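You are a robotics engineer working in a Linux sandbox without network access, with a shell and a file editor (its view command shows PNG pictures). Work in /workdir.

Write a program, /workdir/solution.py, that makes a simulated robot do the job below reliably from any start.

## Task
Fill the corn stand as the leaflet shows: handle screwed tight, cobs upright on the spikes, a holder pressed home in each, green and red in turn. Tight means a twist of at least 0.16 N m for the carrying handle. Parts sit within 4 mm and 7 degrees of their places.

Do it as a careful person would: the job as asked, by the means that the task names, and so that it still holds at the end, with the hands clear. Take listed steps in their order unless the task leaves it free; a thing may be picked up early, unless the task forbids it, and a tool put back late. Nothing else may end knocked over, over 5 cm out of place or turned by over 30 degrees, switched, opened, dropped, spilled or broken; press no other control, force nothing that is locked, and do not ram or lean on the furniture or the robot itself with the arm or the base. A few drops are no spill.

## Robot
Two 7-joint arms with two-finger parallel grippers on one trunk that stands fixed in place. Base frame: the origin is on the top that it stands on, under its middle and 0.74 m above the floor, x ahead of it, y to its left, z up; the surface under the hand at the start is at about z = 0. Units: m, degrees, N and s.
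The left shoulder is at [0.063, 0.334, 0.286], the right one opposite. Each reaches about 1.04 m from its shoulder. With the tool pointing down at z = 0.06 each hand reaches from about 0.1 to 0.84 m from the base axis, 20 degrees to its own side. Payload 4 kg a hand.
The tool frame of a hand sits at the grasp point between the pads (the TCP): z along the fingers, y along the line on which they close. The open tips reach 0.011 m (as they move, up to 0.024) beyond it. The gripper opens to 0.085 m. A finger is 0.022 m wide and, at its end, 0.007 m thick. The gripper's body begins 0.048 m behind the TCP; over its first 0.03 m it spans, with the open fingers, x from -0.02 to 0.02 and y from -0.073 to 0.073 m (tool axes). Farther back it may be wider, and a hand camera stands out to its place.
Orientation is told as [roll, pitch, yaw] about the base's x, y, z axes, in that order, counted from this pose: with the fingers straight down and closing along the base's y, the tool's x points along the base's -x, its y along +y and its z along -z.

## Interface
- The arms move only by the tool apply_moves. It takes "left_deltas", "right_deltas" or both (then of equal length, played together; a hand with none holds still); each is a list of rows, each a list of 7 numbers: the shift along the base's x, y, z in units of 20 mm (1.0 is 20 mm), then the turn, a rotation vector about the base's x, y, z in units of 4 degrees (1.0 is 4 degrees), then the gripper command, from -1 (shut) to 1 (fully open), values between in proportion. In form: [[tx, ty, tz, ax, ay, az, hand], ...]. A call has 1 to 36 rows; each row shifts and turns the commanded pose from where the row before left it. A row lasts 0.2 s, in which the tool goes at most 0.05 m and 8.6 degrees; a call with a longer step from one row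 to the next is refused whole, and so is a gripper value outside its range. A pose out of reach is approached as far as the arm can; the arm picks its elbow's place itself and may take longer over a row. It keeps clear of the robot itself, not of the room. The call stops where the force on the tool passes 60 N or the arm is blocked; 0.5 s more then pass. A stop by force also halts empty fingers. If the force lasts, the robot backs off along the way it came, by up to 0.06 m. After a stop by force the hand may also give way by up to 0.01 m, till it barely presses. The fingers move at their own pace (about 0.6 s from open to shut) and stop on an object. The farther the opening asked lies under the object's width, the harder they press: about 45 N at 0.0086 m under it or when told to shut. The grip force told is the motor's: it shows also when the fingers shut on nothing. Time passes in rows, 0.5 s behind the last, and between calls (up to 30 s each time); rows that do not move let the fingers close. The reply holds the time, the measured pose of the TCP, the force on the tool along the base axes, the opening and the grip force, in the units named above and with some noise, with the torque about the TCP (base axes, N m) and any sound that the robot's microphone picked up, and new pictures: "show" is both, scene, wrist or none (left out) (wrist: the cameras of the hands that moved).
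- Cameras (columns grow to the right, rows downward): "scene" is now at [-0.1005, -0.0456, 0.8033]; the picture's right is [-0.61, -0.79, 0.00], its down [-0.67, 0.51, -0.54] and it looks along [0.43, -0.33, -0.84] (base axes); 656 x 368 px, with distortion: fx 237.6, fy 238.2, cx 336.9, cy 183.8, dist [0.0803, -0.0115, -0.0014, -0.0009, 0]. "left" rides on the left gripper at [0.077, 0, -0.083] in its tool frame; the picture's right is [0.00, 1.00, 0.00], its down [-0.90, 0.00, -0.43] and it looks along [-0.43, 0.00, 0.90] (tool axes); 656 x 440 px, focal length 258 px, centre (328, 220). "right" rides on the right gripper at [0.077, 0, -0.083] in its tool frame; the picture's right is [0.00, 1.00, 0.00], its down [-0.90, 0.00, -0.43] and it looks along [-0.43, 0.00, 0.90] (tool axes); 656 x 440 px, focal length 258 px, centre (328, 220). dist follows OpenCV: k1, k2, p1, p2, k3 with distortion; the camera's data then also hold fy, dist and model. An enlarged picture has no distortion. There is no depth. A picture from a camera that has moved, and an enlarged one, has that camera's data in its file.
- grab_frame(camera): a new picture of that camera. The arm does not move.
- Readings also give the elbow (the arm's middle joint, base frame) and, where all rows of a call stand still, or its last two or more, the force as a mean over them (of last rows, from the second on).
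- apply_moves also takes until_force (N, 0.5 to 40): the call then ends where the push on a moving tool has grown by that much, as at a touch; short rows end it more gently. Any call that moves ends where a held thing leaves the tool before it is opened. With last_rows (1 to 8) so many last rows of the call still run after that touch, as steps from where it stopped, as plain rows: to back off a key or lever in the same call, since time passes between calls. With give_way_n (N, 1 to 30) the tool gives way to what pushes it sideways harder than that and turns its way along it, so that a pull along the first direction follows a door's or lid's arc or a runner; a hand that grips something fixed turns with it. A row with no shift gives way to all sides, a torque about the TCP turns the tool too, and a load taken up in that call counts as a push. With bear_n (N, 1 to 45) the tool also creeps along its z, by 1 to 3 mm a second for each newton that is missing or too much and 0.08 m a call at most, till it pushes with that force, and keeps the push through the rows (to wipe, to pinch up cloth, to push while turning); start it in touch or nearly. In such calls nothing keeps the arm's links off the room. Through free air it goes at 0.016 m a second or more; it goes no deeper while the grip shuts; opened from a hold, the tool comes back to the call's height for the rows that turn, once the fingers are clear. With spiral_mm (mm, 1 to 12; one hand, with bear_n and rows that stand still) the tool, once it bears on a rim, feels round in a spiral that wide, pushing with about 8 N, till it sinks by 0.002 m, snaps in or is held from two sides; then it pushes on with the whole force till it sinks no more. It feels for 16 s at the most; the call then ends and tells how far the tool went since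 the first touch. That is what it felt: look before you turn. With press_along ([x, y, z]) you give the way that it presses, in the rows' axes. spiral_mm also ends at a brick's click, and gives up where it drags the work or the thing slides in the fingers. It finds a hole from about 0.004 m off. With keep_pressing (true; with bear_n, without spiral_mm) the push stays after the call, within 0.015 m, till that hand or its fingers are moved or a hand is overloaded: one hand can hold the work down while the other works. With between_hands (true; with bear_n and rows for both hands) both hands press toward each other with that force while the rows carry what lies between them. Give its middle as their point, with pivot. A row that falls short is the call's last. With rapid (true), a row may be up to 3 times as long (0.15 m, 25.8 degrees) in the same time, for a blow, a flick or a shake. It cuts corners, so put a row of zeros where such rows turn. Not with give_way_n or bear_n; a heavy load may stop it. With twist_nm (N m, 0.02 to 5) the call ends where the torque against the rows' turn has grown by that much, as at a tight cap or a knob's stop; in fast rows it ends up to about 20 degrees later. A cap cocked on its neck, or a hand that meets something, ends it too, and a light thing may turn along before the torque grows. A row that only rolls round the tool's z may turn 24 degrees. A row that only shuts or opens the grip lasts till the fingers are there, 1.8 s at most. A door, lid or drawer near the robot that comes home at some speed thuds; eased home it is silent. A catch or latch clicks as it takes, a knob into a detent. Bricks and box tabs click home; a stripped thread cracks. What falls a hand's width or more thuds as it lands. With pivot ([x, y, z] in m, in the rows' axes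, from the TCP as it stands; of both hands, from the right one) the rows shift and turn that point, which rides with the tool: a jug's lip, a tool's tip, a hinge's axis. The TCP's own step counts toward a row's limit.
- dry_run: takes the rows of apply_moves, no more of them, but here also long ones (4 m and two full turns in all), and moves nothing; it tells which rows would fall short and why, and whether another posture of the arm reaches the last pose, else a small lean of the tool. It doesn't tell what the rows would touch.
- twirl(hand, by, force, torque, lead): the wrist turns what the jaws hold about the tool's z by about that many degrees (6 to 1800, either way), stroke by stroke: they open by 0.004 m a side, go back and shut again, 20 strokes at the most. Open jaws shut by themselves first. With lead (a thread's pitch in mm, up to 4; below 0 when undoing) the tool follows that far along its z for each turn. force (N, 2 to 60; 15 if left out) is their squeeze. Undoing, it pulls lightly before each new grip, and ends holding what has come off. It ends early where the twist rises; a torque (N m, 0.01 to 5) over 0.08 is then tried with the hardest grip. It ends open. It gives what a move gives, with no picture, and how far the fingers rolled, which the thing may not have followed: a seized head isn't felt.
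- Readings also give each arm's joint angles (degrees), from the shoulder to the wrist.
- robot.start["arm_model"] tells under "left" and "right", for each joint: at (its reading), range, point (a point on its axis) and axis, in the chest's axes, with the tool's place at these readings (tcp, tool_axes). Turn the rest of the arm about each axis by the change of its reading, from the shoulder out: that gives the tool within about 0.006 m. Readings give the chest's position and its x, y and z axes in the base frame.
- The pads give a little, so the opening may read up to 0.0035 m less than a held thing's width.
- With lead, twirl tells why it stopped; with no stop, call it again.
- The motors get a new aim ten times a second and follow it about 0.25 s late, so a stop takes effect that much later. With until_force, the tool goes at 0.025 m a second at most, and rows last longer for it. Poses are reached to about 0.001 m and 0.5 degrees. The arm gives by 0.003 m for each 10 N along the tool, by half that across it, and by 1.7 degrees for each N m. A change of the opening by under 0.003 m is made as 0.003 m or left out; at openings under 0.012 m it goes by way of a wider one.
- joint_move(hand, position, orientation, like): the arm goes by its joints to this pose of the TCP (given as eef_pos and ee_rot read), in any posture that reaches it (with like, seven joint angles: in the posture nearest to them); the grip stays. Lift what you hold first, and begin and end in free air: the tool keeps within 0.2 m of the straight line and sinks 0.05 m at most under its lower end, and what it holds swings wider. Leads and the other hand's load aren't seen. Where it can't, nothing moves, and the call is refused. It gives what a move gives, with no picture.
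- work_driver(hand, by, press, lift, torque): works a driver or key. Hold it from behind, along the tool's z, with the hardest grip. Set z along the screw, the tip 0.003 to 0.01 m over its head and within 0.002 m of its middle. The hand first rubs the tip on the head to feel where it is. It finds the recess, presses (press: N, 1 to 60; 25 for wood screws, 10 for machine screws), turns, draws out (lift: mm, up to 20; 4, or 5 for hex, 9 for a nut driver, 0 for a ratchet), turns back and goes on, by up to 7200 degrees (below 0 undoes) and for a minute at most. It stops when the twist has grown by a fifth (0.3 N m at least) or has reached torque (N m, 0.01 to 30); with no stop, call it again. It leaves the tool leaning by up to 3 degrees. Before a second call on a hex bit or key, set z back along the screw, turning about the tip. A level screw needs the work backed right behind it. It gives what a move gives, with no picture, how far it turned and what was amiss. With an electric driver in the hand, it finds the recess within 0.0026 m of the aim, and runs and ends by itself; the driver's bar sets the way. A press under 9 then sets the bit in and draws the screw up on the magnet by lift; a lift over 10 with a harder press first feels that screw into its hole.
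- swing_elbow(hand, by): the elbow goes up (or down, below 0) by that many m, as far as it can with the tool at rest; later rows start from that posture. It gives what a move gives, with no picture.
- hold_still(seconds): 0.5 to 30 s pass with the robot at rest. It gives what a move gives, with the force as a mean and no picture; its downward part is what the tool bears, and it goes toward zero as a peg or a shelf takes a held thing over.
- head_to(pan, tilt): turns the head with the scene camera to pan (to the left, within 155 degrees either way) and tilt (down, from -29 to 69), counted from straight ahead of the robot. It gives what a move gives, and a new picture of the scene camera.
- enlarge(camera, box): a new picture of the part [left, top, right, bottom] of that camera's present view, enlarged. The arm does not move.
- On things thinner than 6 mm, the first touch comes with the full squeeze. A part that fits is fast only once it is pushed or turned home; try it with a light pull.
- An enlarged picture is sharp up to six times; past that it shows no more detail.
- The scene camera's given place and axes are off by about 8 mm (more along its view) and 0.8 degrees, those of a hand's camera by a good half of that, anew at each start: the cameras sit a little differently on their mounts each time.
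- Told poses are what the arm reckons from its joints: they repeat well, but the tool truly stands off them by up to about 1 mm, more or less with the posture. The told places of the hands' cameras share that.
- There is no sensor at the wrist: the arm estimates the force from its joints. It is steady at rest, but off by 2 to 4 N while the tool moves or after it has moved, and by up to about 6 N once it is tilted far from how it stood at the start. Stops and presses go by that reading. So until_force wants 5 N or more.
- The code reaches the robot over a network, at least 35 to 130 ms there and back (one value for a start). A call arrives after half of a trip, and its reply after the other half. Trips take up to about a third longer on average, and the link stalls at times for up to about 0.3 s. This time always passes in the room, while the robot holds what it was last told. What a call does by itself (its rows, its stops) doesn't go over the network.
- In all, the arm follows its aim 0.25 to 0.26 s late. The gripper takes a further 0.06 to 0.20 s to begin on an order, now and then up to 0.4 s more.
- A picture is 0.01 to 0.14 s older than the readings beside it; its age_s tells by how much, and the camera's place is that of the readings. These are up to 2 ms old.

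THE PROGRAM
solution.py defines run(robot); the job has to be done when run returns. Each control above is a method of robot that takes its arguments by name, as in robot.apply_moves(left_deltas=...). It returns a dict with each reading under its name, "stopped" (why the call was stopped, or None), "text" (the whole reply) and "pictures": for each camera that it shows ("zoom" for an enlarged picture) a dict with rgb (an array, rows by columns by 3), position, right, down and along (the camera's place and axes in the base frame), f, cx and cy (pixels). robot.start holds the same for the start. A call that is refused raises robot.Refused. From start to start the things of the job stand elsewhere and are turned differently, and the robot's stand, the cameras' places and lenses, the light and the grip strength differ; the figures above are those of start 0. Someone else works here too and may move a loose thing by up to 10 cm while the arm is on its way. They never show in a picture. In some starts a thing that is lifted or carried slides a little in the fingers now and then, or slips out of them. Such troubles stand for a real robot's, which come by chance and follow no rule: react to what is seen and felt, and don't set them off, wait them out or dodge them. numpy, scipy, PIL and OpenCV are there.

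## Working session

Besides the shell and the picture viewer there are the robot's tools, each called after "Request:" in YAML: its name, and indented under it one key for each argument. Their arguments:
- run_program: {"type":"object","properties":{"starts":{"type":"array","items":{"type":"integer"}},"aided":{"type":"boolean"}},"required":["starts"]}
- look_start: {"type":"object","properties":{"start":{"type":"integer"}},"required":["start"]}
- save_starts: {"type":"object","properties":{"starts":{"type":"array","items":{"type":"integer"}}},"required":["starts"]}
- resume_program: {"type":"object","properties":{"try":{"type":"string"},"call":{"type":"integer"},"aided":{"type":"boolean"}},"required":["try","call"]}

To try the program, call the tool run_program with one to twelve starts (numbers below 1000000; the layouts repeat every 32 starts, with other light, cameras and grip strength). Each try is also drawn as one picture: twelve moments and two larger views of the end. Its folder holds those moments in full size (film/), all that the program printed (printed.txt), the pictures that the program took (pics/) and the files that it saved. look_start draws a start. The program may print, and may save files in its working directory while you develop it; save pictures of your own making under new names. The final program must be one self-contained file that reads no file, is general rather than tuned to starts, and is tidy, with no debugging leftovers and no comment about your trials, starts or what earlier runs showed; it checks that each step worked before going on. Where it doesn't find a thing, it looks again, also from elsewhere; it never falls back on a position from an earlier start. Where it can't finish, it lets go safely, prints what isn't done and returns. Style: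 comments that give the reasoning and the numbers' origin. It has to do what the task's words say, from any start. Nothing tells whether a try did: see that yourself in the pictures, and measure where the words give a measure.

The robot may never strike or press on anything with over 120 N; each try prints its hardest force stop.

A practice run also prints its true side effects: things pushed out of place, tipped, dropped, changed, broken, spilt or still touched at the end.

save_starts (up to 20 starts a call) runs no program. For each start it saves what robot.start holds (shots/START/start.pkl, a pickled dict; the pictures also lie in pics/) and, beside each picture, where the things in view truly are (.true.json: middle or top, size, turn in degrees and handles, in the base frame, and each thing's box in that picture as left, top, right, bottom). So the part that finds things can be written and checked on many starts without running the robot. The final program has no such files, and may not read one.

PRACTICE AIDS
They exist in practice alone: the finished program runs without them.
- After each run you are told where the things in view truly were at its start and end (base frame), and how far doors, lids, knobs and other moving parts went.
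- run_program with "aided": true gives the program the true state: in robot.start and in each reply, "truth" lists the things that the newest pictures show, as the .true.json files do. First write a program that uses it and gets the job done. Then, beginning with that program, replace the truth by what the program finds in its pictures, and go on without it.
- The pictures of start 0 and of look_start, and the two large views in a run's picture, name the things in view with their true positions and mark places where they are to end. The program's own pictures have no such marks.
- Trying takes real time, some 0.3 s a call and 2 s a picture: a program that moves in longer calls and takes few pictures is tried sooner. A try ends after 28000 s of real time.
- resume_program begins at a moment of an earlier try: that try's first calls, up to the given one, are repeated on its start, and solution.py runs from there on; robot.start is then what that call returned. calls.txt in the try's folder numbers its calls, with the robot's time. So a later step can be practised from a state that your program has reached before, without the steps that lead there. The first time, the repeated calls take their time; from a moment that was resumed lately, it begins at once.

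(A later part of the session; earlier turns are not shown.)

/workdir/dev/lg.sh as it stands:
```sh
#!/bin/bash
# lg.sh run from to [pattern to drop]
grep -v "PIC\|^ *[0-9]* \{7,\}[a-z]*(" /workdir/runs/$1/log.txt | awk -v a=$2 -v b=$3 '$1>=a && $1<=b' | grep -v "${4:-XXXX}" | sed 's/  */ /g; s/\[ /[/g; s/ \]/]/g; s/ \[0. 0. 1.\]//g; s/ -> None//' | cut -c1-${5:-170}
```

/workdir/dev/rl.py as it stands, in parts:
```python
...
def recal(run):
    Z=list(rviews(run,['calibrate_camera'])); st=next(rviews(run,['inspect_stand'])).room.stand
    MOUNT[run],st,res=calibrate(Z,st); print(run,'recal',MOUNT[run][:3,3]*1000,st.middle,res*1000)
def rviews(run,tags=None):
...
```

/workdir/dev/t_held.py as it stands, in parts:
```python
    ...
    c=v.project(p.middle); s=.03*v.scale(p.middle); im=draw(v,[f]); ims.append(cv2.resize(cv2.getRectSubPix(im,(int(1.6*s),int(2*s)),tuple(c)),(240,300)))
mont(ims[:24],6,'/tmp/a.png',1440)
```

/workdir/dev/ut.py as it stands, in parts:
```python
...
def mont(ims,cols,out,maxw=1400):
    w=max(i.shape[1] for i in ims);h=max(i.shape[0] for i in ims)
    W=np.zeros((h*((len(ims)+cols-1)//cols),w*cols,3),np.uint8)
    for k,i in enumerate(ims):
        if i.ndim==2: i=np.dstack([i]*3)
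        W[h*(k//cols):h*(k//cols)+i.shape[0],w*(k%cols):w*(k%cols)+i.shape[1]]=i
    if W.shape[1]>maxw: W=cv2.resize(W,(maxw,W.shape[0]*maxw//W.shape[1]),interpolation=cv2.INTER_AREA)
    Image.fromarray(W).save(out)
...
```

Request:
run_program:
  starts: [67,68,73,74,75,76,77,78,79,80,81,82]
  aided: true

```text
start 67: the program ran to its end; ended at 1330 s after 600 calls; force stops 0; side effects: none; picture: runs/032_start67/film.png
truly, at the start (base frame, m): corn stand middle [0.31, -0.57, 0.02], turned -90.0 degrees; corn cob middle [0.238, -0.237, 0.038], turned -90.0 degrees; corn cob middle [0.238, -0.305, 0.038], turned -50.0 degrees; corn cob middle [0.238, -0.373, 0.038], turned -10.0 degrees; corn cob middle [0.32, -0.237, 0.038], turned 30.0 degrees; corn cob middle [0.32, -0.373, 0.038], turned 70.0 degrees; corn cob middle [0.402, -0.237, 0.038], turned 110.0 degrees; corn cob middle [0.402, -0.305, 0.038], turned 150.0 degrees; corn cob middle [0.402, -0.373, 0.038], turned -170.0 degrees; carrying handle middle [0.37, -0.81, 0.101], turned 90.0 degrees; green corn holder middle [0.146, -0.626, 0.01], turned -60.0 degrees; green corn holder middle [0.222, -0.948, 0.01], turned -62.0 degrees; green corn holder middle [0.079, -0.79, 0.01], turned -143.0 degrees; green corn holder middle [0.297, -0.739, 0.033], turned 130.0 degrees; red corn holder middle [0.465, -0.597, 0.01], turned -34.0 degrees; red corn holder middle [0.082, -0.704, 0.01], turned -172.0 degrees
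truly, at the end (base frame, m): corn stand middle [0.31, -0.57, 0.02], turned -90.0 degrees; corn cob middle [0.366, -0.514, 0.042], turned -125.0 degrees; corn cob middle [0.366, -0.625, 0.042], turned -20.0 degrees; corn cob middle [0.389, -0.57, 0.042], turned -25.0 degrees; corn cob middle [0.255, -0.625, 0.042], turned 59.0 degrees; corn cob middle [0.31, -0.647, 0.042], turned 81.0 degrees; corn cob middle [0.232, -0.57, 0.042], turned 105.0 degrees; corn cob middle [0.256, -0.514, 0.042], turned 105.0 degrees; corn cob middle [0.311, -0.491, 0.042], turned 151.0 degrees; carrying handle middle [0.31, -0.57, 0.093], turned 93.0 degrees; green corn holder middle [0.311, -0.491, 0.085], turned 90.0 degrees; green corn holder middle [0.389, -0.57, 0.085], turned 38.0 degrees; green corn holder middle [0.232, -0.57, 0.085], turned -179.0 degrees; green corn holder middle [0.31, -0.647, 0.085], turned -121.0 degrees; red corn holder middle [0.366, -0.625, 0.085], turned 42.0 degrees; red corn holder middle [0.366, -0.514, 0.085], turned 52.0 degrees
Trouble: the green part is not where it was seen
Done: the handle is tight, and all cobs and holders show in their places.
t 1330 cpu 168 pics 105

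start 68: the program ran to its end; ended at 1319 s after 568 calls; force stops 0; side effects: none; picture: runs/032_start68/film.png
truly, at the start (base frame, m): corn stand middle [0.308, -0.366, 0.02], turned -90.0 degrees; corn cob middle [0.277, -0.06, 0.038], turned -88.0 degrees; corn cob middle [0.28, -0.128, 0.038], turned -48.0 degrees; corn cob middle [0.283, -0.196, 0.038], turned -8.0 degrees; corn cob middle [0.359, -0.056, 0.038], turned 32.0 degrees; corn cob middle [0.365, -0.192, 0.038], turned 72.0 degrees; corn cob middle [0.441, -0.053, 0.038], turned 112.0 degrees; corn cob middle [0.444, -0.121, 0.038], turned 152.0 degrees; corn cob middle [0.447, -0.189, 0.038], turned -168.0 degrees; carrying handle middle [0.37, -0.61, 0.101], turned 90.0 degrees; green corn holder middle [0.468, -0.531, 0.01], turned -89.0 degrees; green corn holder middle [0.475, -0.393, 0.01], turned 179.0 degrees; green corn holder middle [0.377, -0.773, 0.01], turned -126.0 degrees; green corn holder middle [0.178, -0.549, 0.01], turned 164.0 degrees; red corn holder middle [0.305, -0.542, 0.033], turned 90.0 degrees; red corn holder middle [0.24, -0.811, 0.01], turned -110.0 degrees
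truly, at the end (base frame, m): corn stand middle [0.308, -0.366, 0.02], turned -90.0 degrees; corn cob middle [0.386, -0.368, 0.042], turned 177.0 degrees; corn cob middle [0.363, -0.423, 0.042], turned 57.0 degrees; corn cob middle [0.253, -0.311, 0.042], turned -42.0 degrees; corn cob middle [0.364, -0.312, 0.042], turned 17.0 degrees; corn cob middle [0.308, -0.445, 0.042], turned 17.0 degrees; corn cob middle [0.253, -0.422, 0.042], turned 118.0 degrees; corn cob middle [0.309, -0.288, 0.042], turned -168.0 degrees; corn cob middle [0.23, -0.366, 0.042], turned 166.0 degrees; carrying handle middle [0.308, -0.366, 0.093], turned 101.0 degrees; green corn holder middle [0.23, -0.366, 0.085], turned -100.0 degrees; green corn holder middle [0.386, -0.368, 0.085], turned -73.0 degrees; green corn holder middle [0.309, -0.288, 0.085], turned 81.0 degrees; green corn holder middle [0.308, -0.445, 0.085], turned -139.0 degrees; red corn holder middle [0.364, -0.312, 0.085], turned 120.0 degrees; red corn holder middle [0.363, -0.423, 0.085], turned -121.0 degrees
Trouble: the green part slipped out of the fingers
Done: the handle is tight, and all cobs and holders show in their places.
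t 1319 cpu 149 pics 92

start 73: the program ran to its end; ended at 1204 s after 542 calls; force stops 0; side effects: none; picture: runs/032_start73/film.png
truly, at the start (base frame, m): corn stand middle [0.31, -0.57, 0.02], turned -90.0 degrees; corn cob middle [0.279, -0.267, 0.038], turned -89.0 degrees; corn cob middle [0.279, -0.335, 0.038], turned -49.0 degrees; corn cob middle [0.28, -0.403, 0.038], turned -9.0 degrees; corn cob middle [0.361, -0.266, 0.038], turned 31.0 degrees; corn cob middle [0.362, -0.402, 0.038], turned 71.0 degrees; corn cob middle [0.443, -0.265, 0.038], turned 111.0 degrees; corn cob middle [0.443, -0.333, 0.038], turned 151.0 degrees; corn cob middle [0.444, -0.401, 0.038], turned -169.0 degrees; carrying handle middle [0.362, -0.798, 0.101], turned 87.0 degrees; green corn holder middle [0.472, -0.757, 0.01], turned -43.0 degrees; green corn holder middle [0.14, -0.96, 0.01], turned -51.0 degrees; green corn holder middle [0.065, -0.678, 0.01], turned -92.0 degrees; green corn holder middle [0.463, -0.865, 0.01], turned -63.0 degrees; red corn holder middle [0.481, -0.581, 0.01], turned 64.0 degrees; red corn holder middle [0.481, -0.658, 0.01], turned -101.0 degrees
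truly, at the end (base frame, m): corn stand middle [0.31, -0.57, 0.02], turned -90.0 degrees; corn cob middle [0.388, -0.569, 0.042], turned -64.0 degrees; corn cob middle [0.364, -0.625, 0.042], turned -125.0 degrees; corn cob middle [0.365, -0.514, 0.042], turned 16.0 degrees; corn cob middle [0.231, -0.57, 0.042], turned 25.0 degrees; corn cob middle [0.31, -0.491, 0.042], turned 31.0 degrees; corn cob middle [0.255, -0.514, 0.042], turned 66.0 degrees; corn cob middle [0.309, -0.648, 0.042], turned 111.0 degrees; corn cob middle [0.254, -0.625, 0.042], turned -139.0 degrees; carrying handle middle [0.31, -0.57, 0.093], turned 145.0 degrees; green corn holder middle [0.231, -0.57, 0.085], turned -157.0 degrees; green corn holder middle [0.309, -0.648, 0.085], turned -122.0 degrees; green corn holder middle [0.31, -0.491, 0.085], turned 89.0 degrees; green corn holder middle [0.388, -0.569, 0.085], turned 50.0 degrees; red corn holder middle [0.365, -0.514, 0.085], turned 99.0 degrees; red corn holder middle [0.255, -0.514, 0.085], turned 62.0 degrees
Trouble: the cob part slipped out of the fingers
Done: the handle is tight, and all cobs and holders show in their places.
t 1204 cpu 165 pics 85

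start 74: the program ran to its end; ended at 1226 s after 555 calls; force stops 0; side effects: none; picture: runs/032_start74/film.png
truly, at the start (base frame, m): corn stand middle [0.205, -0.58, 0.02], turned 178.0 degrees; corn cob middle [0.218, -0.26, 0.038], turned -84.0 degrees; corn cob middle [0.225, -0.328, 0.038], turned -44.0 degrees; corn cob middle [0.232, -0.395, 0.038], turned -4.0 degrees; corn cob middle [0.3, -0.251, 0.038], turned 36.0 degrees; corn cob middle [0.314, -0.387, 0.038], turned 76.0 degrees; corn cob middle [0.381, -0.243, 0.038], turned 116.0 degrees; corn cob middle [0.388, -0.31, 0.038], turned 156.0 degrees; corn cob middle [0.396, -0.378, 0.038], turned -164.0 degrees; carrying handle middle [0.37, -0.81, 0.101], turned 90.0 degrees; green corn holder middle [0.44, -0.58, 0.01], turned 121.0 degrees; green corn holder middle [0.123, -0.757, 0.01], turned -155.0 degrees; green corn holder middle [0.207, -0.746, 0.01], turned 178.0 degrees; green corn holder middle [0.467, -0.853, 0.01], turned 122.0 degrees; red corn holder middle [0.381, -0.53, 0.01], turned -51.0 degrees; red corn holder middle [0.406, -0.64, 0.01], turned -52.0 degrees
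truly, at the end (base frame, m): corn stand middle [0.205, -0.58, 0.02], turned 178.0 degrees; corn cob middle [0.283, -0.581, 0.042], turned 177.0 degrees; corn cob middle [0.258, -0.636, 0.042], turned -149.0 degrees; corn cob middle [0.202, -0.658, 0.042], turned 1.0 degrees; corn cob middle [0.261, -0.526, 0.042], turned 57.0 degrees; corn cob middle [0.148, -0.634, 0.042], turned -14.0 degrees; corn cob middle [0.207, -0.501, 0.042], turned 61.0 degrees; corn cob middle [0.126, -0.578, 0.042], turned 167.0 degrees; corn cob middle [0.152, -0.523, 0.042], turned -44.0 degrees; carrying handle middle [0.205, -0.58, 0.093], turned 144.0 degrees; green corn holder middle [0.202, -0.658, 0.085], turned -140.0 degrees; green corn holder middle [0.283, -0.581, 0.085], turned 39.0 degrees; green corn holder middle [0.207, -0.501, 0.085], turned 40.0 degrees; green corn holder middle [0.126, -0.578, 0.085], turned 172.0 degrees; red corn holder middle [0.152, -0.523, 0.085], turned 151.0 degrees; red corn holder middle [0.258, -0.636, 0.085], turned 38.0 degrees
Trouble: the arm fell short
Done: the handle is tight, and all cobs and holders show in their places.
t 1226 cpu 130 pics 91

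start 75: the program ran to its end; ended at 1398 s after 617 calls; force stops 0; side effects: none; picture: runs/032_start75/film.png
truly, at the start (base frame, m): corn stand middle [0.31, -0.57, 0.02], turned -90.0 degrees; corn cob middle [0.245, -0.243, 0.038], turned -88.0 degrees; corn cob middle [0.248, -0.311, 0.038], turned -48.0 degrees; corn cob middle [0.25, -0.379, 0.038], turned -8.0 degrees; corn cob middle [0.327, -0.241, 0.038], turned 32.0 degrees; corn cob middle [0.332, -0.377, 0.038], turned 72.0 degrees; corn cob middle [0.409, -0.238, 0.038], turned 112.0 degrees; corn cob middle [0.411, -0.306, 0.038], turned 152.0 degrees; corn cob middle [0.414, -0.374, 0.038], turned -168.0 degrees; carrying handle middle [0.38, -0.817, 0.101], turned 89.0 degrees; green corn holder middle [0.469, -0.546, 0.01], turned -123.0 degrees; green corn holder middle [0.211, -0.735, 0.01], turned -165.0 degrees; green corn holder middle [0.143, -0.574, 0.01], turned -107.0 degrees; green corn holder middle [0.473, -0.885, 0.01], turned -76.0 degrees; red corn holder middle [0.463, -0.667, 0.01], turned 56.0 degrees; red corn holder middle [0.162, -0.663, 0.01], turned -47.0 degrees
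truly, at the end (base frame, m): corn stand middle [0.31, -0.57, 0.02], turned -90.0 degrees; corn cob middle [0.366, -0.515, 0.042], turned -123.0 degrees; corn cob middle [0.366, -0.626, 0.042], turned -18.0 degrees; corn cob middle [0.389, -0.571, 0.042], turned -23.0 degrees; corn cob middle [0.255, -0.626, 0.042], turned -103.0 degrees; corn cob middle [0.31, -0.649, 0.042], turned 82.0 degrees; corn cob middle [0.255, -0.516, 0.042], turned 68.0 degrees; corn cob middle [0.232, -0.571, 0.042], turned 146.0 degrees; corn cob middle [0.311, -0.492, 0.042], turned -173.0 degrees; carrying handle middle [0.31, -0.57, 0.093], turned 152.0 degrees; green corn holder middle [0.31, -0.649, 0.085], turned -139.0 degrees; green corn holder middle [0.232, -0.571, 0.085], turned -121.0 degrees; green corn holder middle [0.389, -0.571, 0.085], turned -101.0 degrees; green corn holder middle [0.311, -0.492, 0.085], turned 146.0 degrees; red corn holder middle [0.366, -0.626, 0.085], turned -134.0 degrees; red corn holder middle [0.255, -0.516, 0.085], turned -156.0 degrees
Trouble: the cob part slipped out of the fingers
Trouble: found no grasp
Done: the handle is tight, and all cobs and holders show in their places.
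t 1398 cpu 192 pics 106

start 76: the program ran to its end; ended at 1207 s after 527 calls; force stops 0; side effects: none; picture: runs/032_start76/film.png
truly, at the start (base frame, m): corn stand middle [0.282, -0.373, 0.02], turned -90.0 degrees; corn cob middle [0.276, -0.06, 0.038], turned -88.0 degrees; corn cob middle [0.278, -0.128, 0.038], turned -48.0 degrees; corn cob middle [0.28, -0.196, 0.038], turned -8.0 degrees; corn cob middle [0.358, -0.058, 0.038], turned 32.0 degrees; corn cob middle [0.362, -0.194, 0.038], turned 72.0 degrees; corn cob middle [0.44, -0.055, 0.038], turned 112.0 degrees; corn cob middle [0.442, -0.123, 0.038], turned 152.0 degrees; corn cob middle [0.444, -0.191, 0.038], turned -168.0 degrees; carrying handle middle [0.37, -0.61, 0.101], turned 90.0 degrees; green corn holder middle [0.324, -0.754, 0.01], turned 5.0 degrees; green corn holder middle [0.152, -0.738, 0.01], turned 152.0 degrees; green corn holder middle [0.455, -0.545, 0.01], turned 129.0 degrees; green corn holder middle [0.488, -0.715, 0.01], turned -45.0 degrees; red corn holder middle [0.442, -0.413, 0.01], turned 170.0 degrees; red corn holder middle [0.451, -0.629, 0.01], turned -164.0 degrees
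truly, at the end (base frame, m): corn stand middle [0.282, -0.373, 0.02], turned -90.0 degrees; corn cob middle [0.282, -0.295, 0.042], turned -133.0 degrees; corn cob middle [0.359, -0.374, 0.042], turned -133.0 degrees; corn cob middle [0.336, -0.429, 0.042], turned -98.0 degrees; corn cob middle [0.337, -0.318, 0.042], turned 32.0 degrees; corn cob middle [0.281, -0.451, 0.042], turned -27.0 degrees; corn cob middle [0.226, -0.428, 0.042], turned 77.0 degrees; corn cob middle [0.227, -0.317, 0.042], turned 132.0 degrees; corn cob middle [0.204, -0.374, 0.042], turned 167.0 degrees; carrying handle middle [0.282, -0.373, 0.093], turned 103.0 degrees; green corn holder middle [0.359, -0.374, 0.085], turned -92.0 degrees; green corn holder middle [0.281, -0.452, 0.085], turned -138.0 degrees; green corn holder middle [0.204, -0.374, 0.085], turned -119.0 degrees; green corn holder middle [0.282, -0.295, 0.085], turned 110.0 degrees; red corn holder middle [0.227, -0.317, 0.085], turned 91.0 degrees; red corn holder middle [0.226, -0.428, 0.085], turned -96.0 degrees
Done: the handle is tight, and all cobs and holders show in their places.
t 1207 cpu 118 pics 83

start 77: the program ran to its end; ended at 1157 s after 518 calls; force stops 0; side effects: none; picture: runs/032_start77/film.png
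truly, at the start (base frame, m): corn stand middle [0.308, -0.568, 0.02], turned -92.0 degrees; corn cob middle [0.272, -0.243, 0.038], turned -94.0 degrees; corn cob middle [0.267, -0.311, 0.038], turned -54.0 degrees; corn cob middle [0.261, -0.379, 0.038], turned -14.0 degrees; corn cob middle [0.354, -0.249, 0.038], turned 26.0 degrees; corn cob middle [0.343, -0.385, 0.038], turned 66.0 degrees; corn cob middle [0.435, -0.256, 0.038], turned 106.0 degrees; corn cob middle [0.43, -0.323, 0.038], turned 146.0 degrees; corn cob middle [0.425, -0.391, 0.038], turned -174.0 degrees; carrying handle middle [0.37, -0.81, 0.101], turned 90.0 degrees; green corn holder middle [0.486, -0.613, 0.01], turned -48.0 degrees; green corn holder middle [0.459, -0.781, 0.01], turned 131.0 degrees; green corn holder middle [0.14, -0.644, 0.01], turned -170.0 degrees; green corn holder middle [0.092, -0.795, 0.01], turned 171.0 degrees; red corn holder middle [0.502, -0.907, 0.01], turned -58.0 degrees; red corn holder middle [0.485, -0.722, 0.01], turned 143.0 degrees
truly, at the end (base frame, m): corn stand middle [0.309, -0.569, 0.02], turned -92.0 degrees; corn cob middle [0.366, -0.515, 0.042], turned -129.0 degrees; corn cob middle [0.362, -0.627, 0.042], turned -160.0 degrees; corn cob middle [0.387, -0.572, 0.042], turned -39.0 degrees; corn cob middle [0.231, -0.567, 0.042], turned 20.0 degrees; corn cob middle [0.306, -0.647, 0.042], turned 75.0 degrees; corn cob middle [0.256, -0.512, 0.042], turned 1.0 degrees; corn cob middle [0.312, -0.49, 0.042], turned 105.0 degrees; corn cob middle [0.252, -0.623, 0.042], turned -144.0 degrees; carrying handle middle [0.309, -0.569, 0.093], turned 68.0 degrees; green corn holder middle [0.312, -0.491, 0.085], turned 90.0 degrees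; green corn holder middle [0.387, -0.572, 0.085], turned 96.0 degrees; green corn holder middle [0.306, -0.647, 0.085], turned -161.0 degrees; green corn holder middle [0.231, -0.567, 0.085], turned -154.0 degrees; red corn holder middle [0.366, -0.515, 0.085], turned 98.0 degrees; red corn holder middle [0.252, -0.623, 0.085], turned -179.0 degrees
Done: the handle is tight, and all cobs and holders show in their places.
t 1157 cpu 132 pics 81

start 78: the program ran to its end; ended at 1353 s after 592 calls; force stops 0; side effects: none; picture: runs/032_start78/film.png
truly, at the start (base frame, m): corn stand middle [0.31, -0.57, 0.02], turned -90.0 degrees; corn cob middle [0.191, -0.255, 0.038], turned -90.0 degrees; corn cob middle [0.192, -0.323, 0.038], turned -50.0 degrees; corn cob middle [0.192, -0.391, 0.038], turned -10.0 degrees; corn cob middle [0.273, -0.254, 0.038], turned 30.0 degrees; corn cob middle [0.274, -0.39, 0.038], turned 70.0 degrees; corn cob middle [0.355, -0.254, 0.038], turned 110.0 degrees; corn cob middle [0.356, -0.322, 0.038], turned 150.0 degrees; corn cob middle [0.356, -0.39, 0.038], turned -170.0 degrees; carrying handle middle [0.343, -0.807, 0.101], turned 88.0 degrees; green corn holder middle [0.368, -0.973, 0.01], turned -150.0 degrees; green corn holder middle [0.463, -0.677, 0.01], turned -15.0 degrees; red corn holder middle [0.071, -0.602, 0.01], turned -143.0 degrees; red corn holder middle [0.093, -0.866, 0.01], turned -16.0 degrees; red corn holder middle [0.142, -0.704, 0.01], turned -69.0 degrees; red corn holder middle [0.463, -0.799, 0.01], turned -118.0 degrees
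truly, at the end (base frame, m): corn stand middle [0.31, -0.57, 0.02], turned -90.0 degrees; corn cob middle [0.366, -0.514, 0.042], turned -124.0 degrees; corn cob middle [0.366, -0.626, 0.042], turned -94.0 degrees; corn cob middle [0.388, -0.569, 0.042], turned -22.0 degrees; corn cob middle [0.255, -0.626, 0.042], turned -25.0 degrees; corn cob middle [0.31, -0.649, 0.042], turned 155.0 degrees; corn cob middle [0.256, -0.515, 0.042], turned 66.0 degrees; corn cob middle [0.311, -0.492, 0.042], turned 84.0 degrees; corn cob middle [0.233, -0.57, 0.042], turned -175.0 degrees; carrying handle middle [0.31, -0.57, 0.093], turned 111.0 degrees; green corn holder middle [0.388, -0.569, 0.085], turned 82.0 degrees; green corn holder middle [0.233, -0.57, 0.085], turned -179.0 degrees; green corn holder middle [0.31, -0.649, 0.085], turned -139.0 degrees; green corn holder middle [0.311, -0.492, 0.085], turned 72.0 degrees; red corn holder middle [0.366, -0.626, 0.085], turned -111.0 degrees; red corn holder middle [0.366, -0.514, 0.085], turned 79.0 degrees
Trouble: the cob part slipped out of the fingers
Trouble: the cob part slipped out of the fingers
Done: the handle is tight, and all cobs and holders show in their places.
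t 1353 cpu 167 pics 105

start 79: the program ran to its end; ended at 1879 s after 786 calls; force stops 0; side effects: none; picture: runs/032_start79/film.png
truly, at the start (base frame, m): corn stand middle [0.31, -0.37, 0.02], turned -90.0 degrees; corn cob middle [0.252, -0.049, 0.038], turned -95.0 degrees; corn cob middle [0.245, -0.117, 0.038], turned -55.0 degrees; corn cob middle [0.239, -0.184, 0.038], turned -15.0 degrees; corn cob middle [0.333, -0.057, 0.038], turned 25.0 degrees; corn cob middle [0.32, -0.192, 0.038], turned 65.0 degrees; corn cob middle [0.415, -0.065, 0.038], turned 105.0 degrees; corn cob middle [0.408, -0.132, 0.038], turned 145.0 degrees; corn cob middle [0.402, -0.2, 0.038], turned -175.0 degrees; carrying handle middle [0.37, -0.61, 0.101], turned 90.0 degrees; green corn holder middle [0.139, -0.537, 0.01], turned -39.0 degrees; green corn holder middle [0.478, -0.423, 0.01], turned -90.0 degrees; green corn holder middle [0.198, -0.617, 0.01], turned 78.0 degrees; green corn holder middle [0.124, -0.647, 0.01], turned -94.0 degrees; red corn holder middle [0.494, -0.676, 0.01], turned -79.0 degrees; red corn holder middle [0.214, -0.674, 0.01], turned -156.0 degrees
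truly, at the end (base frame, m): corn stand middle [0.31, -0.37, 0.02], turned -90.0 degrees; corn cob middle [0.309, -0.448, 0.042], turned 170.0 degrees; corn cob middle [0.387, -0.369, 0.042], turned -151.0 degrees; corn cob middle [0.365, -0.425, 0.042], turned 15.0 degrees; corn cob middle [0.365, -0.314, 0.042], turned 24.0 degrees; corn cob middle [0.254, -0.425, 0.042], turned 55.0 degrees; corn cob middle [0.309, -0.291, 0.042], turned 130.0 degrees; corn cob middle [0.254, -0.314, 0.042], turned 110.0 degrees; corn cob middle [0.232, -0.371, 0.042], turned 175.0 degrees; carrying handle middle [0.31, -0.37, 0.093], turned -53.0 degrees; green corn holder middle [0.232, -0.371, 0.085], turned -117.0 degrees; green corn holder middle [0.309, -0.448, 0.085], turned -150.0 degrees; green corn holder middle [0.387, -0.369, 0.085], turned 72.0 degrees; green corn holder middle [0.309, -0.291, 0.085], turned 118.0 degrees; red corn holder middle [0.365, -0.314, 0.085], turned 90.0 degrees; red corn holder middle [0.254, -0.425, 0.085], turned -121.0 degrees
Trouble: the handle doesn't get tight
Trouble: found no grasp
Trouble: the handle part is not where it was seen
Trouble: found no handle part
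Done: the handle is tight, and all cobs and holders show in their places.
t 1879 cpu 310 pics 185

start 80: the program ran to its end; ended at 1268 s after 543 calls; force stops 0; side effects: none; picture: runs/032_start80/film.png
truly, at the start (base frame, m): corn stand middle [0.31, -0.37, 0.02], turned -90.0 degrees; corn cob middle [0.267, -0.041, 0.038], turned -91.0 degrees; corn cob middle [0.266, -0.109, 0.038], turned -51.0 degrees; corn cob middle [0.265, -0.177, 0.038], turned -11.0 degrees; corn cob middle [0.349, -0.042, 0.038], turned 29.0 degrees; corn cob middle [0.347, -0.178, 0.038], turned 69.0 degrees; corn cob middle [0.431, -0.044, 0.038], turned 109.0 degrees; corn cob middle [0.43, -0.112, 0.038], turned 149.0 degrees; corn cob middle [0.429, -0.18, 0.038], turned -171.0 degrees; carrying handle middle [0.37, -0.61, 0.101], turned 90.0 degrees; green corn holder middle [0.316, -0.769, 0.01], turned -172.0 degrees; green corn holder middle [0.092, -0.47, 0.01], turned 143.0 degrees; green corn holder middle [0.217, -0.527, 0.01], turned 10.0 degrees; green corn holder middle [0.454, -0.566, 0.01], turned -30.0 degrees; red corn holder middle [0.26, -0.756, 0.01], turned -99.0 degrees; red corn holder middle [0.166, -0.33, 0.01], turned 153.0 degrees
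truly, at the end (base frame, m): corn stand middle [0.31, -0.37, 0.02], turned -90.0 degrees; corn cob middle [0.254, -0.426, 0.042], turned -136.0 degrees; corn cob middle [0.255, -0.314, 0.042], turned -86.0 degrees; corn cob middle [0.365, -0.426, 0.042], turned -101.0 degrees; corn cob middle [0.365, -0.314, 0.042], turned 29.0 degrees; corn cob middle [0.388, -0.37, 0.042], turned 4.0 degrees; corn cob middle [0.31, -0.291, 0.042], turned 58.0 degrees; corn cob middle [0.31, -0.448, 0.042], turned 69.0 degrees; corn cob middle [0.233, -0.37, 0.042], turned 163.0 degrees; carrying handle middle [0.31, -0.37, 0.093], turned 98.0 degrees; green corn holder middle [0.388, -0.37, 0.085], turned -42.0 degrees; green corn holder middle [0.233, -0.37, 0.085], turned 60.0 degrees; green corn holder middle [0.31, -0.448, 0.086], turned -118.0 degrees; green corn holder middle [0.31, -0.291, 0.085], turned 101.0 degrees; red corn holder middle [0.365, -0.314, 0.085], turned 72.0 degrees; red corn holder middle [0.255, -0.425, 0.085], turned -138.0 degrees
Done: the handle is tight, and all cobs and holders show in their places.
t 1268 cpu 134 pics 82

start 81: the program ran to its end; ended at 1294 s after 538 calls; force stops 0; side effects: none; picture: runs/032_start81/film.png
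truly, at the start (base frame, m): corn stand middle [0.31, -0.37, 0.02], turned -90.0 degrees; corn cob middle [0.225, -0.054, 0.038], turned -87.0 degrees; corn cob middle [0.229, -0.122, 0.038], turned -47.0 degrees; corn cob middle [0.232, -0.19, 0.038], turned -7.0 degrees; corn cob middle [0.307, -0.05, 0.038], turned 33.0 degrees; corn cob middle [0.314, -0.186, 0.038], turned 73.0 degrees; corn cob middle [0.389, -0.046, 0.038], turned 113.0 degrees; corn cob middle [0.392, -0.114, 0.038], turned 153.0 degrees; corn cob middle [0.396, -0.182, 0.038], turned -167.0 degrees; carrying handle middle [0.37, -0.61, 0.101], turned 90.0 degrees; green corn holder middle [0.424, -0.524, 0.01], turned 172.0 degrees; green corn holder middle [0.464, -0.434, 0.01], turned -116.0 degrees; green corn holder middle [0.063, -0.654, 0.01], turned -88.0 degrees; green corn holder middle [0.333, -0.77, 0.01], turned -170.0 degrees; red corn holder middle [0.251, -0.765, 0.01], turned 173.0 degrees; red corn holder middle [0.477, -0.514, 0.01], turned 68.0 degrees
truly, at the end (base frame, m): corn stand middle [0.31, -0.37, 0.02], turned -90.0 degrees; corn cob middle [0.31, -0.448, 0.042], turned 178.0 degrees; corn cob middle [0.389, -0.37, 0.042], turned -156.0 degrees; corn cob middle [0.366, -0.426, 0.042], turned -127.0 degrees; corn cob middle [0.255, -0.425, 0.042], turned -14.0 degrees; corn cob middle [0.367, -0.315, 0.042], turned 73.0 degrees; corn cob middle [0.311, -0.291, 0.042], turned 62.0 degrees; corn cob middle [0.256, -0.314, 0.042], turned 103.0 degrees; corn cob middle [0.233, -0.37, 0.042], turned 168.0 degrees; carrying handle middle [0.31, -0.37, 0.093], turned 90.0 degrees; green corn holder middle [0.389, -0.37, 0.085], turned 79.0 degrees; green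 corn holder middle [0.31, -0.448, 0.085], turned -132.0 degrees; green corn holder middle [0.311, -0.291, 0.085], turned 118.0 degrees; green corn holder middle [0.233, -0.37, 0.085], turned 62.0 degrees; red corn holder middle [0.256, -0.314, 0.085], turned 96.0 degrees; red corn holder middle [0.255, -0.425, 0.085], turned -140.0 degrees
Trouble: the cob part slipped out of the fingers
Done: the handle is tight, and all cobs and holders show in their places.
t 1293 cpu 164 pics 96

start 82: the program ran to its end; ended at 1413 s after 595 calls; force stops 0; side effects: none; picture: runs/032_start82/film.png
truly, at the start (base frame, m): corn stand middle [0.31, -0.37, 0.02], turned -90.0 degrees; corn cob middle [0.231, -0.059, 0.038], turned -85.0 degrees; corn cob middle [0.237, -0.126, 0.038], turned -45.0 degrees; corn cob middle [0.243, -0.194, 0.038], turned -5.0 degrees; corn cob middle [0.313, -0.052, 0.038], turned 35.0 degrees; corn cob middle [0.324, -0.187, 0.038], turned 75.0 degrees; corn cob middle [0.394, -0.045, 0.038], turned 115.0 degrees; corn cob middle [0.4, -0.112, 0.038], turned 155.0 degrees; corn cob middle [0.406, -0.18, 0.038], turned -165.0 degrees; carrying handle middle [0.37, -0.61, 0.101], turned 90.0 degrees; green corn holder middle [0.473, -0.675, 0.01], turned -45.0 degrees; green corn holder middle [0.125, -0.72, 0.01], turned 135.0 degrees; green corn holder middle [0.464, -0.473, 0.01], turned -98.0 degrees; green corn holder middle [0.074, -0.566, 0.01], turned -147.0 degrees; red corn holder middle [0.277, -0.497, 0.01], turned -38.0 degrees; red corn holder middle [0.267, -0.787, 0.01], turned -79.0 degrees
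truly, at the end (base frame, m): corn stand middle [0.31, -0.37, 0.02], turned -90.0 degrees; corn cob middle [0.31, -0.449, 0.042], turned -45.0 degrees; corn cob middle [0.388, -0.371, 0.042], turned -145.0 degrees; corn cob middle [0.365, -0.426, 0.042], turned 40.0 degrees; corn cob middle [0.254, -0.426, 0.042], turned 160.0 degrees; corn cob middle [0.365, -0.315, 0.042], turned 75.0 degrees; corn cob middle [0.231, -0.371, 0.042], turned -75.0 degrees; corn cob middle [0.31, -0.292, 0.042], turned 84.0 degrees; corn cob middle [0.255, -0.315, 0.042], turned 175.0 degrees; carrying handle middle [0.31, -0.37, 0.093], turned 103.0 degrees; green corn holder middle [0.31, -0.292, 0.085], turned 111.0 degrees; green corn holder middle [0.231, -0.371, 0.085], turned -117.0 degrees; green corn holder middle [0.31, -0.449, 0.085], turned -122.0 degrees; green corn holder middle [0.388, -0.371, 0.085], turned 109.0 degrees; red corn holder middle [0.254, -0.426, 0.085], turned -122.0 degrees; red corn holder middle [0.255, -0.315, 0.085], turned 114.0 degrees
Trouble: the cob part is not where it was seen
Done: the handle is tight, and all cobs and holders show in their places.
t 1413 cpu 169 pics 97
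```

```bash
cd /workdir; dev/lg.sh 032_start79 60 640 "travel\|fit \|inspect_stand\|>" 230 | head -70
```

```text
 153 STOP twirl the grip shut on nothing
 153 twirl head pan, tilt: [-36.3, 50.7] | fingers rolled: 140.0 | strokes: 2 | stopped: the grip shut on nothing
 175 STOP twirl the jaws are shut, and hold nothing
 175 twirl head pan, tilt: [-36.3, 50.7] | fingers rolled: 0.0 | strokes: 0 | stopped: the jaws are shut, and hold nothing
 177 STOP twirl the jaws are shut, and hold nothing
 177 twirl head pan, tilt: [-36.3, 50.7] | fingers rolled: 0.0 | strokes: 0 | stopped: the jaws are shut, and hold nothing
 179 STOP twirl the jaws are shut, and hold nothing
 179 twirl head pan, tilt: [-36.3, 50.7] | fingers rolled: 0.0 | strokes: 0 | stopped: the jaws are shut, and hold nothing
 181 STOP twirl the jaws are shut, and hold nothing
 181 twirl head pan, tilt: [-36.3, 50.7] | fingers rolled: 0.0 | strokes: 0 | stopped: the jaws are shut, and hold nothing
 183 !screw_tight Trouble("the handle doesn't get tight")
 183 !fill Trouble("the handle doesn't get tight")
 268 !seize Trouble('found no grasp')
 268 !pick Trouble('found no grasp')
 268 !shift Trouble('found no grasp')
 268 !fetch Trouble('found no grasp')
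 268 !fill Trouble('found no grasp')
 498 !look_again Trouble('the handle part is not where it was seen')
 498 !seize Trouble('the handle part is not where it was seen')
 498 !pick Trouble('the handle part is not where it was seen')
 498 !fetch Trouble('the handle part is not where it was seen')
 498 !fill Trouble('the handle part is not where it was seen')
 614 !fetch Trouble('found no handle part')
 614 !fill Trouble('found no handle part')
```

```bash
cd /workdir; for r in 74 75 82; do echo == $r; grep -v "PIC" runs/032_start$r/log.txt | grep -B4 "\!travel\|\!look_again\|\!seize\|\!rise\|\!lower" | sed 's/  */ /g; s/\[ /[/g' | cut -c1-200 | head -16; done
```

```text
== 74
 938 travel Stop([130.8 -515.6 91. ] z[0.92 -0.34 0.19] cam160 op26 c2.0) -> None
 946 lower [130.8 -515.6 91. ] -> 0.0071 at [130.2 -515.6 98.1] F [-1. -6. 0.] op 15.2
 946 insert -> Stop([130.8 -515.6 91. ] z[0.92 -0.34 0.19] cam160 op26 c2.0)
 961 press range(15, 46, 6) -> None at [132.3 -515.8 92.5] F [0. -6. 8.] op 15.2
 965 !rise Trouble('the arm fell short')
== 75
 1261 >fetch ('green', 4)
 1261 >pick green([210.9 -727.5 10.8] [-0.068 -0.99 -0.122] m0.78) plan
 1270 travel Stop([208.8 -757.8 27. ] z[0.04 0.57 -0.82] cam-94 op32 c5.5) -> None
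 1270 look_again green([210.9 -727.5 10.8] [-0.068 -0.99 -0.122] m0.78) -> green([211.7 -727. 10.8] [-0.062 -0.991 -0.122] m0.70)
 1270 !seize Trouble('found no grasp')
== 82
 363 >fill ('cob', 5)
 363 >fetch ('cob', 5)
 363 >pick cob([399.1 -112.7 4. ] [0. 0. 1.] m0.86) plan
 372 travel Stop([398.4 -115.1 63.9] z[0.09 0.33 -0.94] cam-105 op58 c1.3) -> None
 372 !look_again Trouble('the cob part is not where it was seen')
 372 !seize Trouble('the cob part is not where it was seen')grep: warning: stray \ before !
grep: warning: stray \ before !
grep: warning: stray \ before !
grep: warning: stray \ before !
grep: warning: stray \ before !
grep: warning: stray \ before !
grep: warning: stray \ before !
grep: warning: stray \ before !
grep: warning: stray \ before !
grep: warning: stray \ before !
grep: warning: stray \ before !
grep: warning: stray \ before !
grep: warning: stray \ before !
grep: warning: stray \ before !
grep: warning: stray \ before !
```

```bash
cd /workdir; dev/lg.sh 032_start79 80 153 "travel\|fit look\| >" 200; dev/lg.sh 032_start79 183 900 "travel\|fit \| >\|inspect\|rise\|!\|review" 190 | head -50; cd dev; cat > t_v.py <<'E'
from rl import *
ims=[]
for v in rviews('032_start79'):
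    if v.tag in('survey','calibrate_camera') or len(ims)>=30: continue
    if v.tag=='examine' and last=='examine' and n%3: n+=1; continue
    n=1; last=v.tag
    t=[t for t in v.truth if 'handle' in t['name']]
    im=cv2.resize(v.rgb,(300,200),interpolation=cv2.INTER_AREA); cv2.putText(im,'%d %s'%(v.log['call'],v.tag),(2,12),0,.45,(255,0,255),1)
    if t: cv2.putText(im,'%s %s'%(t[0]['centre'],t[0]['tilt']),(2,194),0,.45,(255,0,255),1)
    ims.append(im)
mont(ims,6,'/tmp/a.png',2000)
E
python t_v.py
```

```text
 88 examine cob([318.6 -192.2 4.] m0.58) -> cob([320.1 -192.1 4.] m0.69)
 100 examine cob([332. -55.7 4.] m0.52) -> cob([332.5 -56.8 6.1] [0.007 0. 1.] m0.72)
 119 examine green([190.2 -619.7 10.8] [0.903 0.412 -0.122] m0.64) -> green([189.9 -619.7 10.8] [0.904 0.409 -0.122] m0.66)
 119 map_room
 128 look_again handle([369.3 -609.2 24.] m0.69) -> handle([369.3 -609.2 24.] m0.70)
 135 lower [369.3 -609.2 162.1] -> -0.0004 at [369.1 -609.4 161.7] F [-0. 0. 1.] op 47.1
 137 seize handle([369.3 -609.2 24.] m0.69) plan -> (Part(kind='handle', foot=array([0.3693, -0.6092, 0.024]), axis=array([0., 0., 1.]), match=np.float64(0.7014162520202375), examined=False), Stop(pos
 139 rise at [369.1 -609.3 252.8] F [-0. -0. -1.] op 31.5
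 139 pick held handle([-0.1 0. 138.] [-0.002 -0. -1.] m0.70)
 139 fetch
 141 stand_in_place -> True
 141 fit measure_held handle([312.5 -371.9 106.] [-0.029 0.015 0.999] m0.72) d [1.7 -1. -0.4]
 141 measure_held held handle([4.6 0. 138.3] [-0.038 -0. -0.999] m0.72)
 150 lower [310. -370.3 154.4] -> 0.0077 at [310.9 -370.5 162.1] F [0. 0. 0.] op 31.5
 150 insert -> Stop([310. -370.3 154.4] z[-0.03 0.02 -1.] cam-30 op41 c0.0)
 153 press [1] at [310.4 -370.1 162.2] F [0. 0. 4.] op 31.5
 153 STOP twirl the grip shut on nothing
 153 twirl head pan, tilt: [-36.3, 50.7] | fingers rolled: 140.0 | strokes: 2 | stopped: the grip shut on nothing
 186 back_off
 232 examine handle([321. -364.6 35.] [0.945 0.294 -0.143] m0.60) -> handle([325.4 -365.1 35.] [0.935 0.324 -0.143] m0.58)
 253 examine cob([237.1 -184.7 4.] m0.57) -> cob([238.1 -184.2 4.] m0.71)
 253 map_room
 268 look_again handle([325.4 -365.1 35.] [0.935 0.324 -0.143] m0.58) -> handle([327. -363.2 35.] [0.939 0.314 -0.143] m0.67)
 272 back_off
 332 examine handle([327.3 -369.2 4.] [0.933 0.352 0.074] m0.56) -> handle([327.9 -368.6 4.] [0.933 0.352 0.074] m0.60)
 350 examine cob([249.5 -48.9 4.] m0.62) -> cob([251.5 -49. 4.] m0.65)
 367 examine cob([236.5 -184.5 4.] m0.61) -> cob([238.4 -184.4 4.] m0.67)
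 381 examine cob([399.8 -199.5 4.] m0.49) -> cob([401.6 -200. 4.] m0.73)
 381 map_room
 396 look_again handle([327.9 -368.6 4.] [0.933 0.352 0.074] m0.60) -> handle([335.1 -373.8 4.] [0.922 0.379 0.074] m0.47)
 403 lower [458.2 -323.1 25.4] -> 0.0003 at [458.4 -323.1 25.7] F [-0. 0. 0.] op 38.8
 404 seize handle([327.9 -368.6 4.] [0.933 0.352 0.074] m0.60) <lambda> -> (Part(kind='handle', foot=array([0.3351, -0.3738, 0.004]), axis=array([0.9223, 0.3795, 0.0737]), match=np.float64(0
 407 pick held handle([-133.3 0. 22.] [0.997 -0. -0.075] m0.47)
 419 lower [292.3 -827.6 32.4] -> -0.0004 at [292.7 -827.8 32.] F [1. -1. 1.] op 30.8
 422 put_down Stop([292.3 -827.6 32.4] z[0. 0. -1.] cam-8 op38 c0.3)
 422 shift
 440 examine handle([160.1 -809.8 11.] [0.991 -0.133 0.035] m0.00) -> handle([149. -810.8 11.] [0.992 -0.118 0.035] m0.57)
 440 look_again handle([160.1 -809.8 11.] [0.991 -0.133 0.035] m0.00) -> handle([149. -810.8 11.] [0.992 -0.118 0.035] m0.57)
 456 look_again handle([149. -810.8 11.] [0.992 -0.118 0.035] m0.57) -> handle([150.5 -808.1 11.] [0.99 -0.139 0.035] m0.63)
 464 lower [289.3 -827.5 26.2] -> 0.0001 at [289.2 -827.6 26.3] F [0. -1. 0.] op 47.5
 465 seize handle([160.1 -809.8 11.] [0.991 -0.133 0.035] m0.00) plan_upright -> (Part(kind='handle', foot=array([0.1505, -0.8081, 0.011]), axis=array([0.9897, -0.1387, 0.0349]), match=np.fl
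 468 pick held handle([-105.9 -0. 93.2] [0.799 0. -0.602] m0.63)
 479 measure_held held handle([-100.9 0. 100.9] [0.756 0. -0.654] m0.53)
 487 lower [561.9 -53.8 142.3] -> -0.0004 at [562.2 -53.5 141.9] F [-1. 0. 1.] op 31.5
 490 put_down Stop([561.9 -53.8 142.3] z[0.74 0.13 -0.65] cam10 op41 c0.0)
 490 shift
 501 back_off
 554 examine handle([506.7 148.3 0.] m0.52) -> handle([506.3 161.8 0.] m0.28)
 573 examine handle([622. -598.7 0.] m0.47) -> handle([633.3 -592.4 -14.] [0.101 0.008 0.995] m0.25)
 589 examine handle([427.8 93.7 0.] m0.40) -> handle([393.7 73.3 -0.9] [0.147 0.054 0.988] m0.27)
 600 examine handle([386.3 157.3 0.] m0.38) -> handle([393. 185.6 -9.1] [0.124 -0.112 0.986] m0.30)
 614 examine cob([250.7 -48.8 4.] m0.64) -> cob([251.4 -49. 4.] m0.68)
 614 map_room
 627 back_off
 691 examine cob([243.3 -116.8 4.] m0.65) -> cob([245. -116.6 4.] m0.68)
 705 examine cob([250.9 -49.6 4.] m0.63) -> cob([251.3 -49.1 4.] m0.73)
 721 examine cob([318.5 -193.1 4.] m0.56) -> cob([320.2 -192.1 4.] m0.74)
 740 examine cob([332.1 -57. 4.] m0.53) -> cob([332.9 -56.6 4.] m0.75)
 758 examine green([191. -619.8 10.8] [0.893 0.434 -0.122] m0.61) -> green([190. -620.1 10.8] [0.903 0.412 -0.122] m0.67)
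 758 map_room
 781 examine handle([563.3 -53. 0.] m0.72) -> handle([563.2 -53.2 0.] m0.63)
 781 look_again handle([563.3 -53. 0.] m0.72) -> handle([563.2 -53.2 0.] m0.63)
 785 look_again handle([563.2 -53.2 0.] m0.63) -> handle([563.2 -53.2 0.] m0.73)
 792 lower [563.2 -53.2 138.1] -> -0.0009 at [563.6 -53. 137.2] F [-0. 1. 1.] op 47.1
 793 seize handle([563.3 -53. 0.] m0.72) plan -> (Part(kind='handle', foot=array([0.5632, -0.0532, 0.]), axis=array([0., 0., 1.]), match=np.float64(0.7250999961809976), examined=True), Stop(
 796 pick held handle([-0.1 0. 137.5] [0. 0. -1.] m0.73)
 796 fetch
 799 stand_in_place -> True
```

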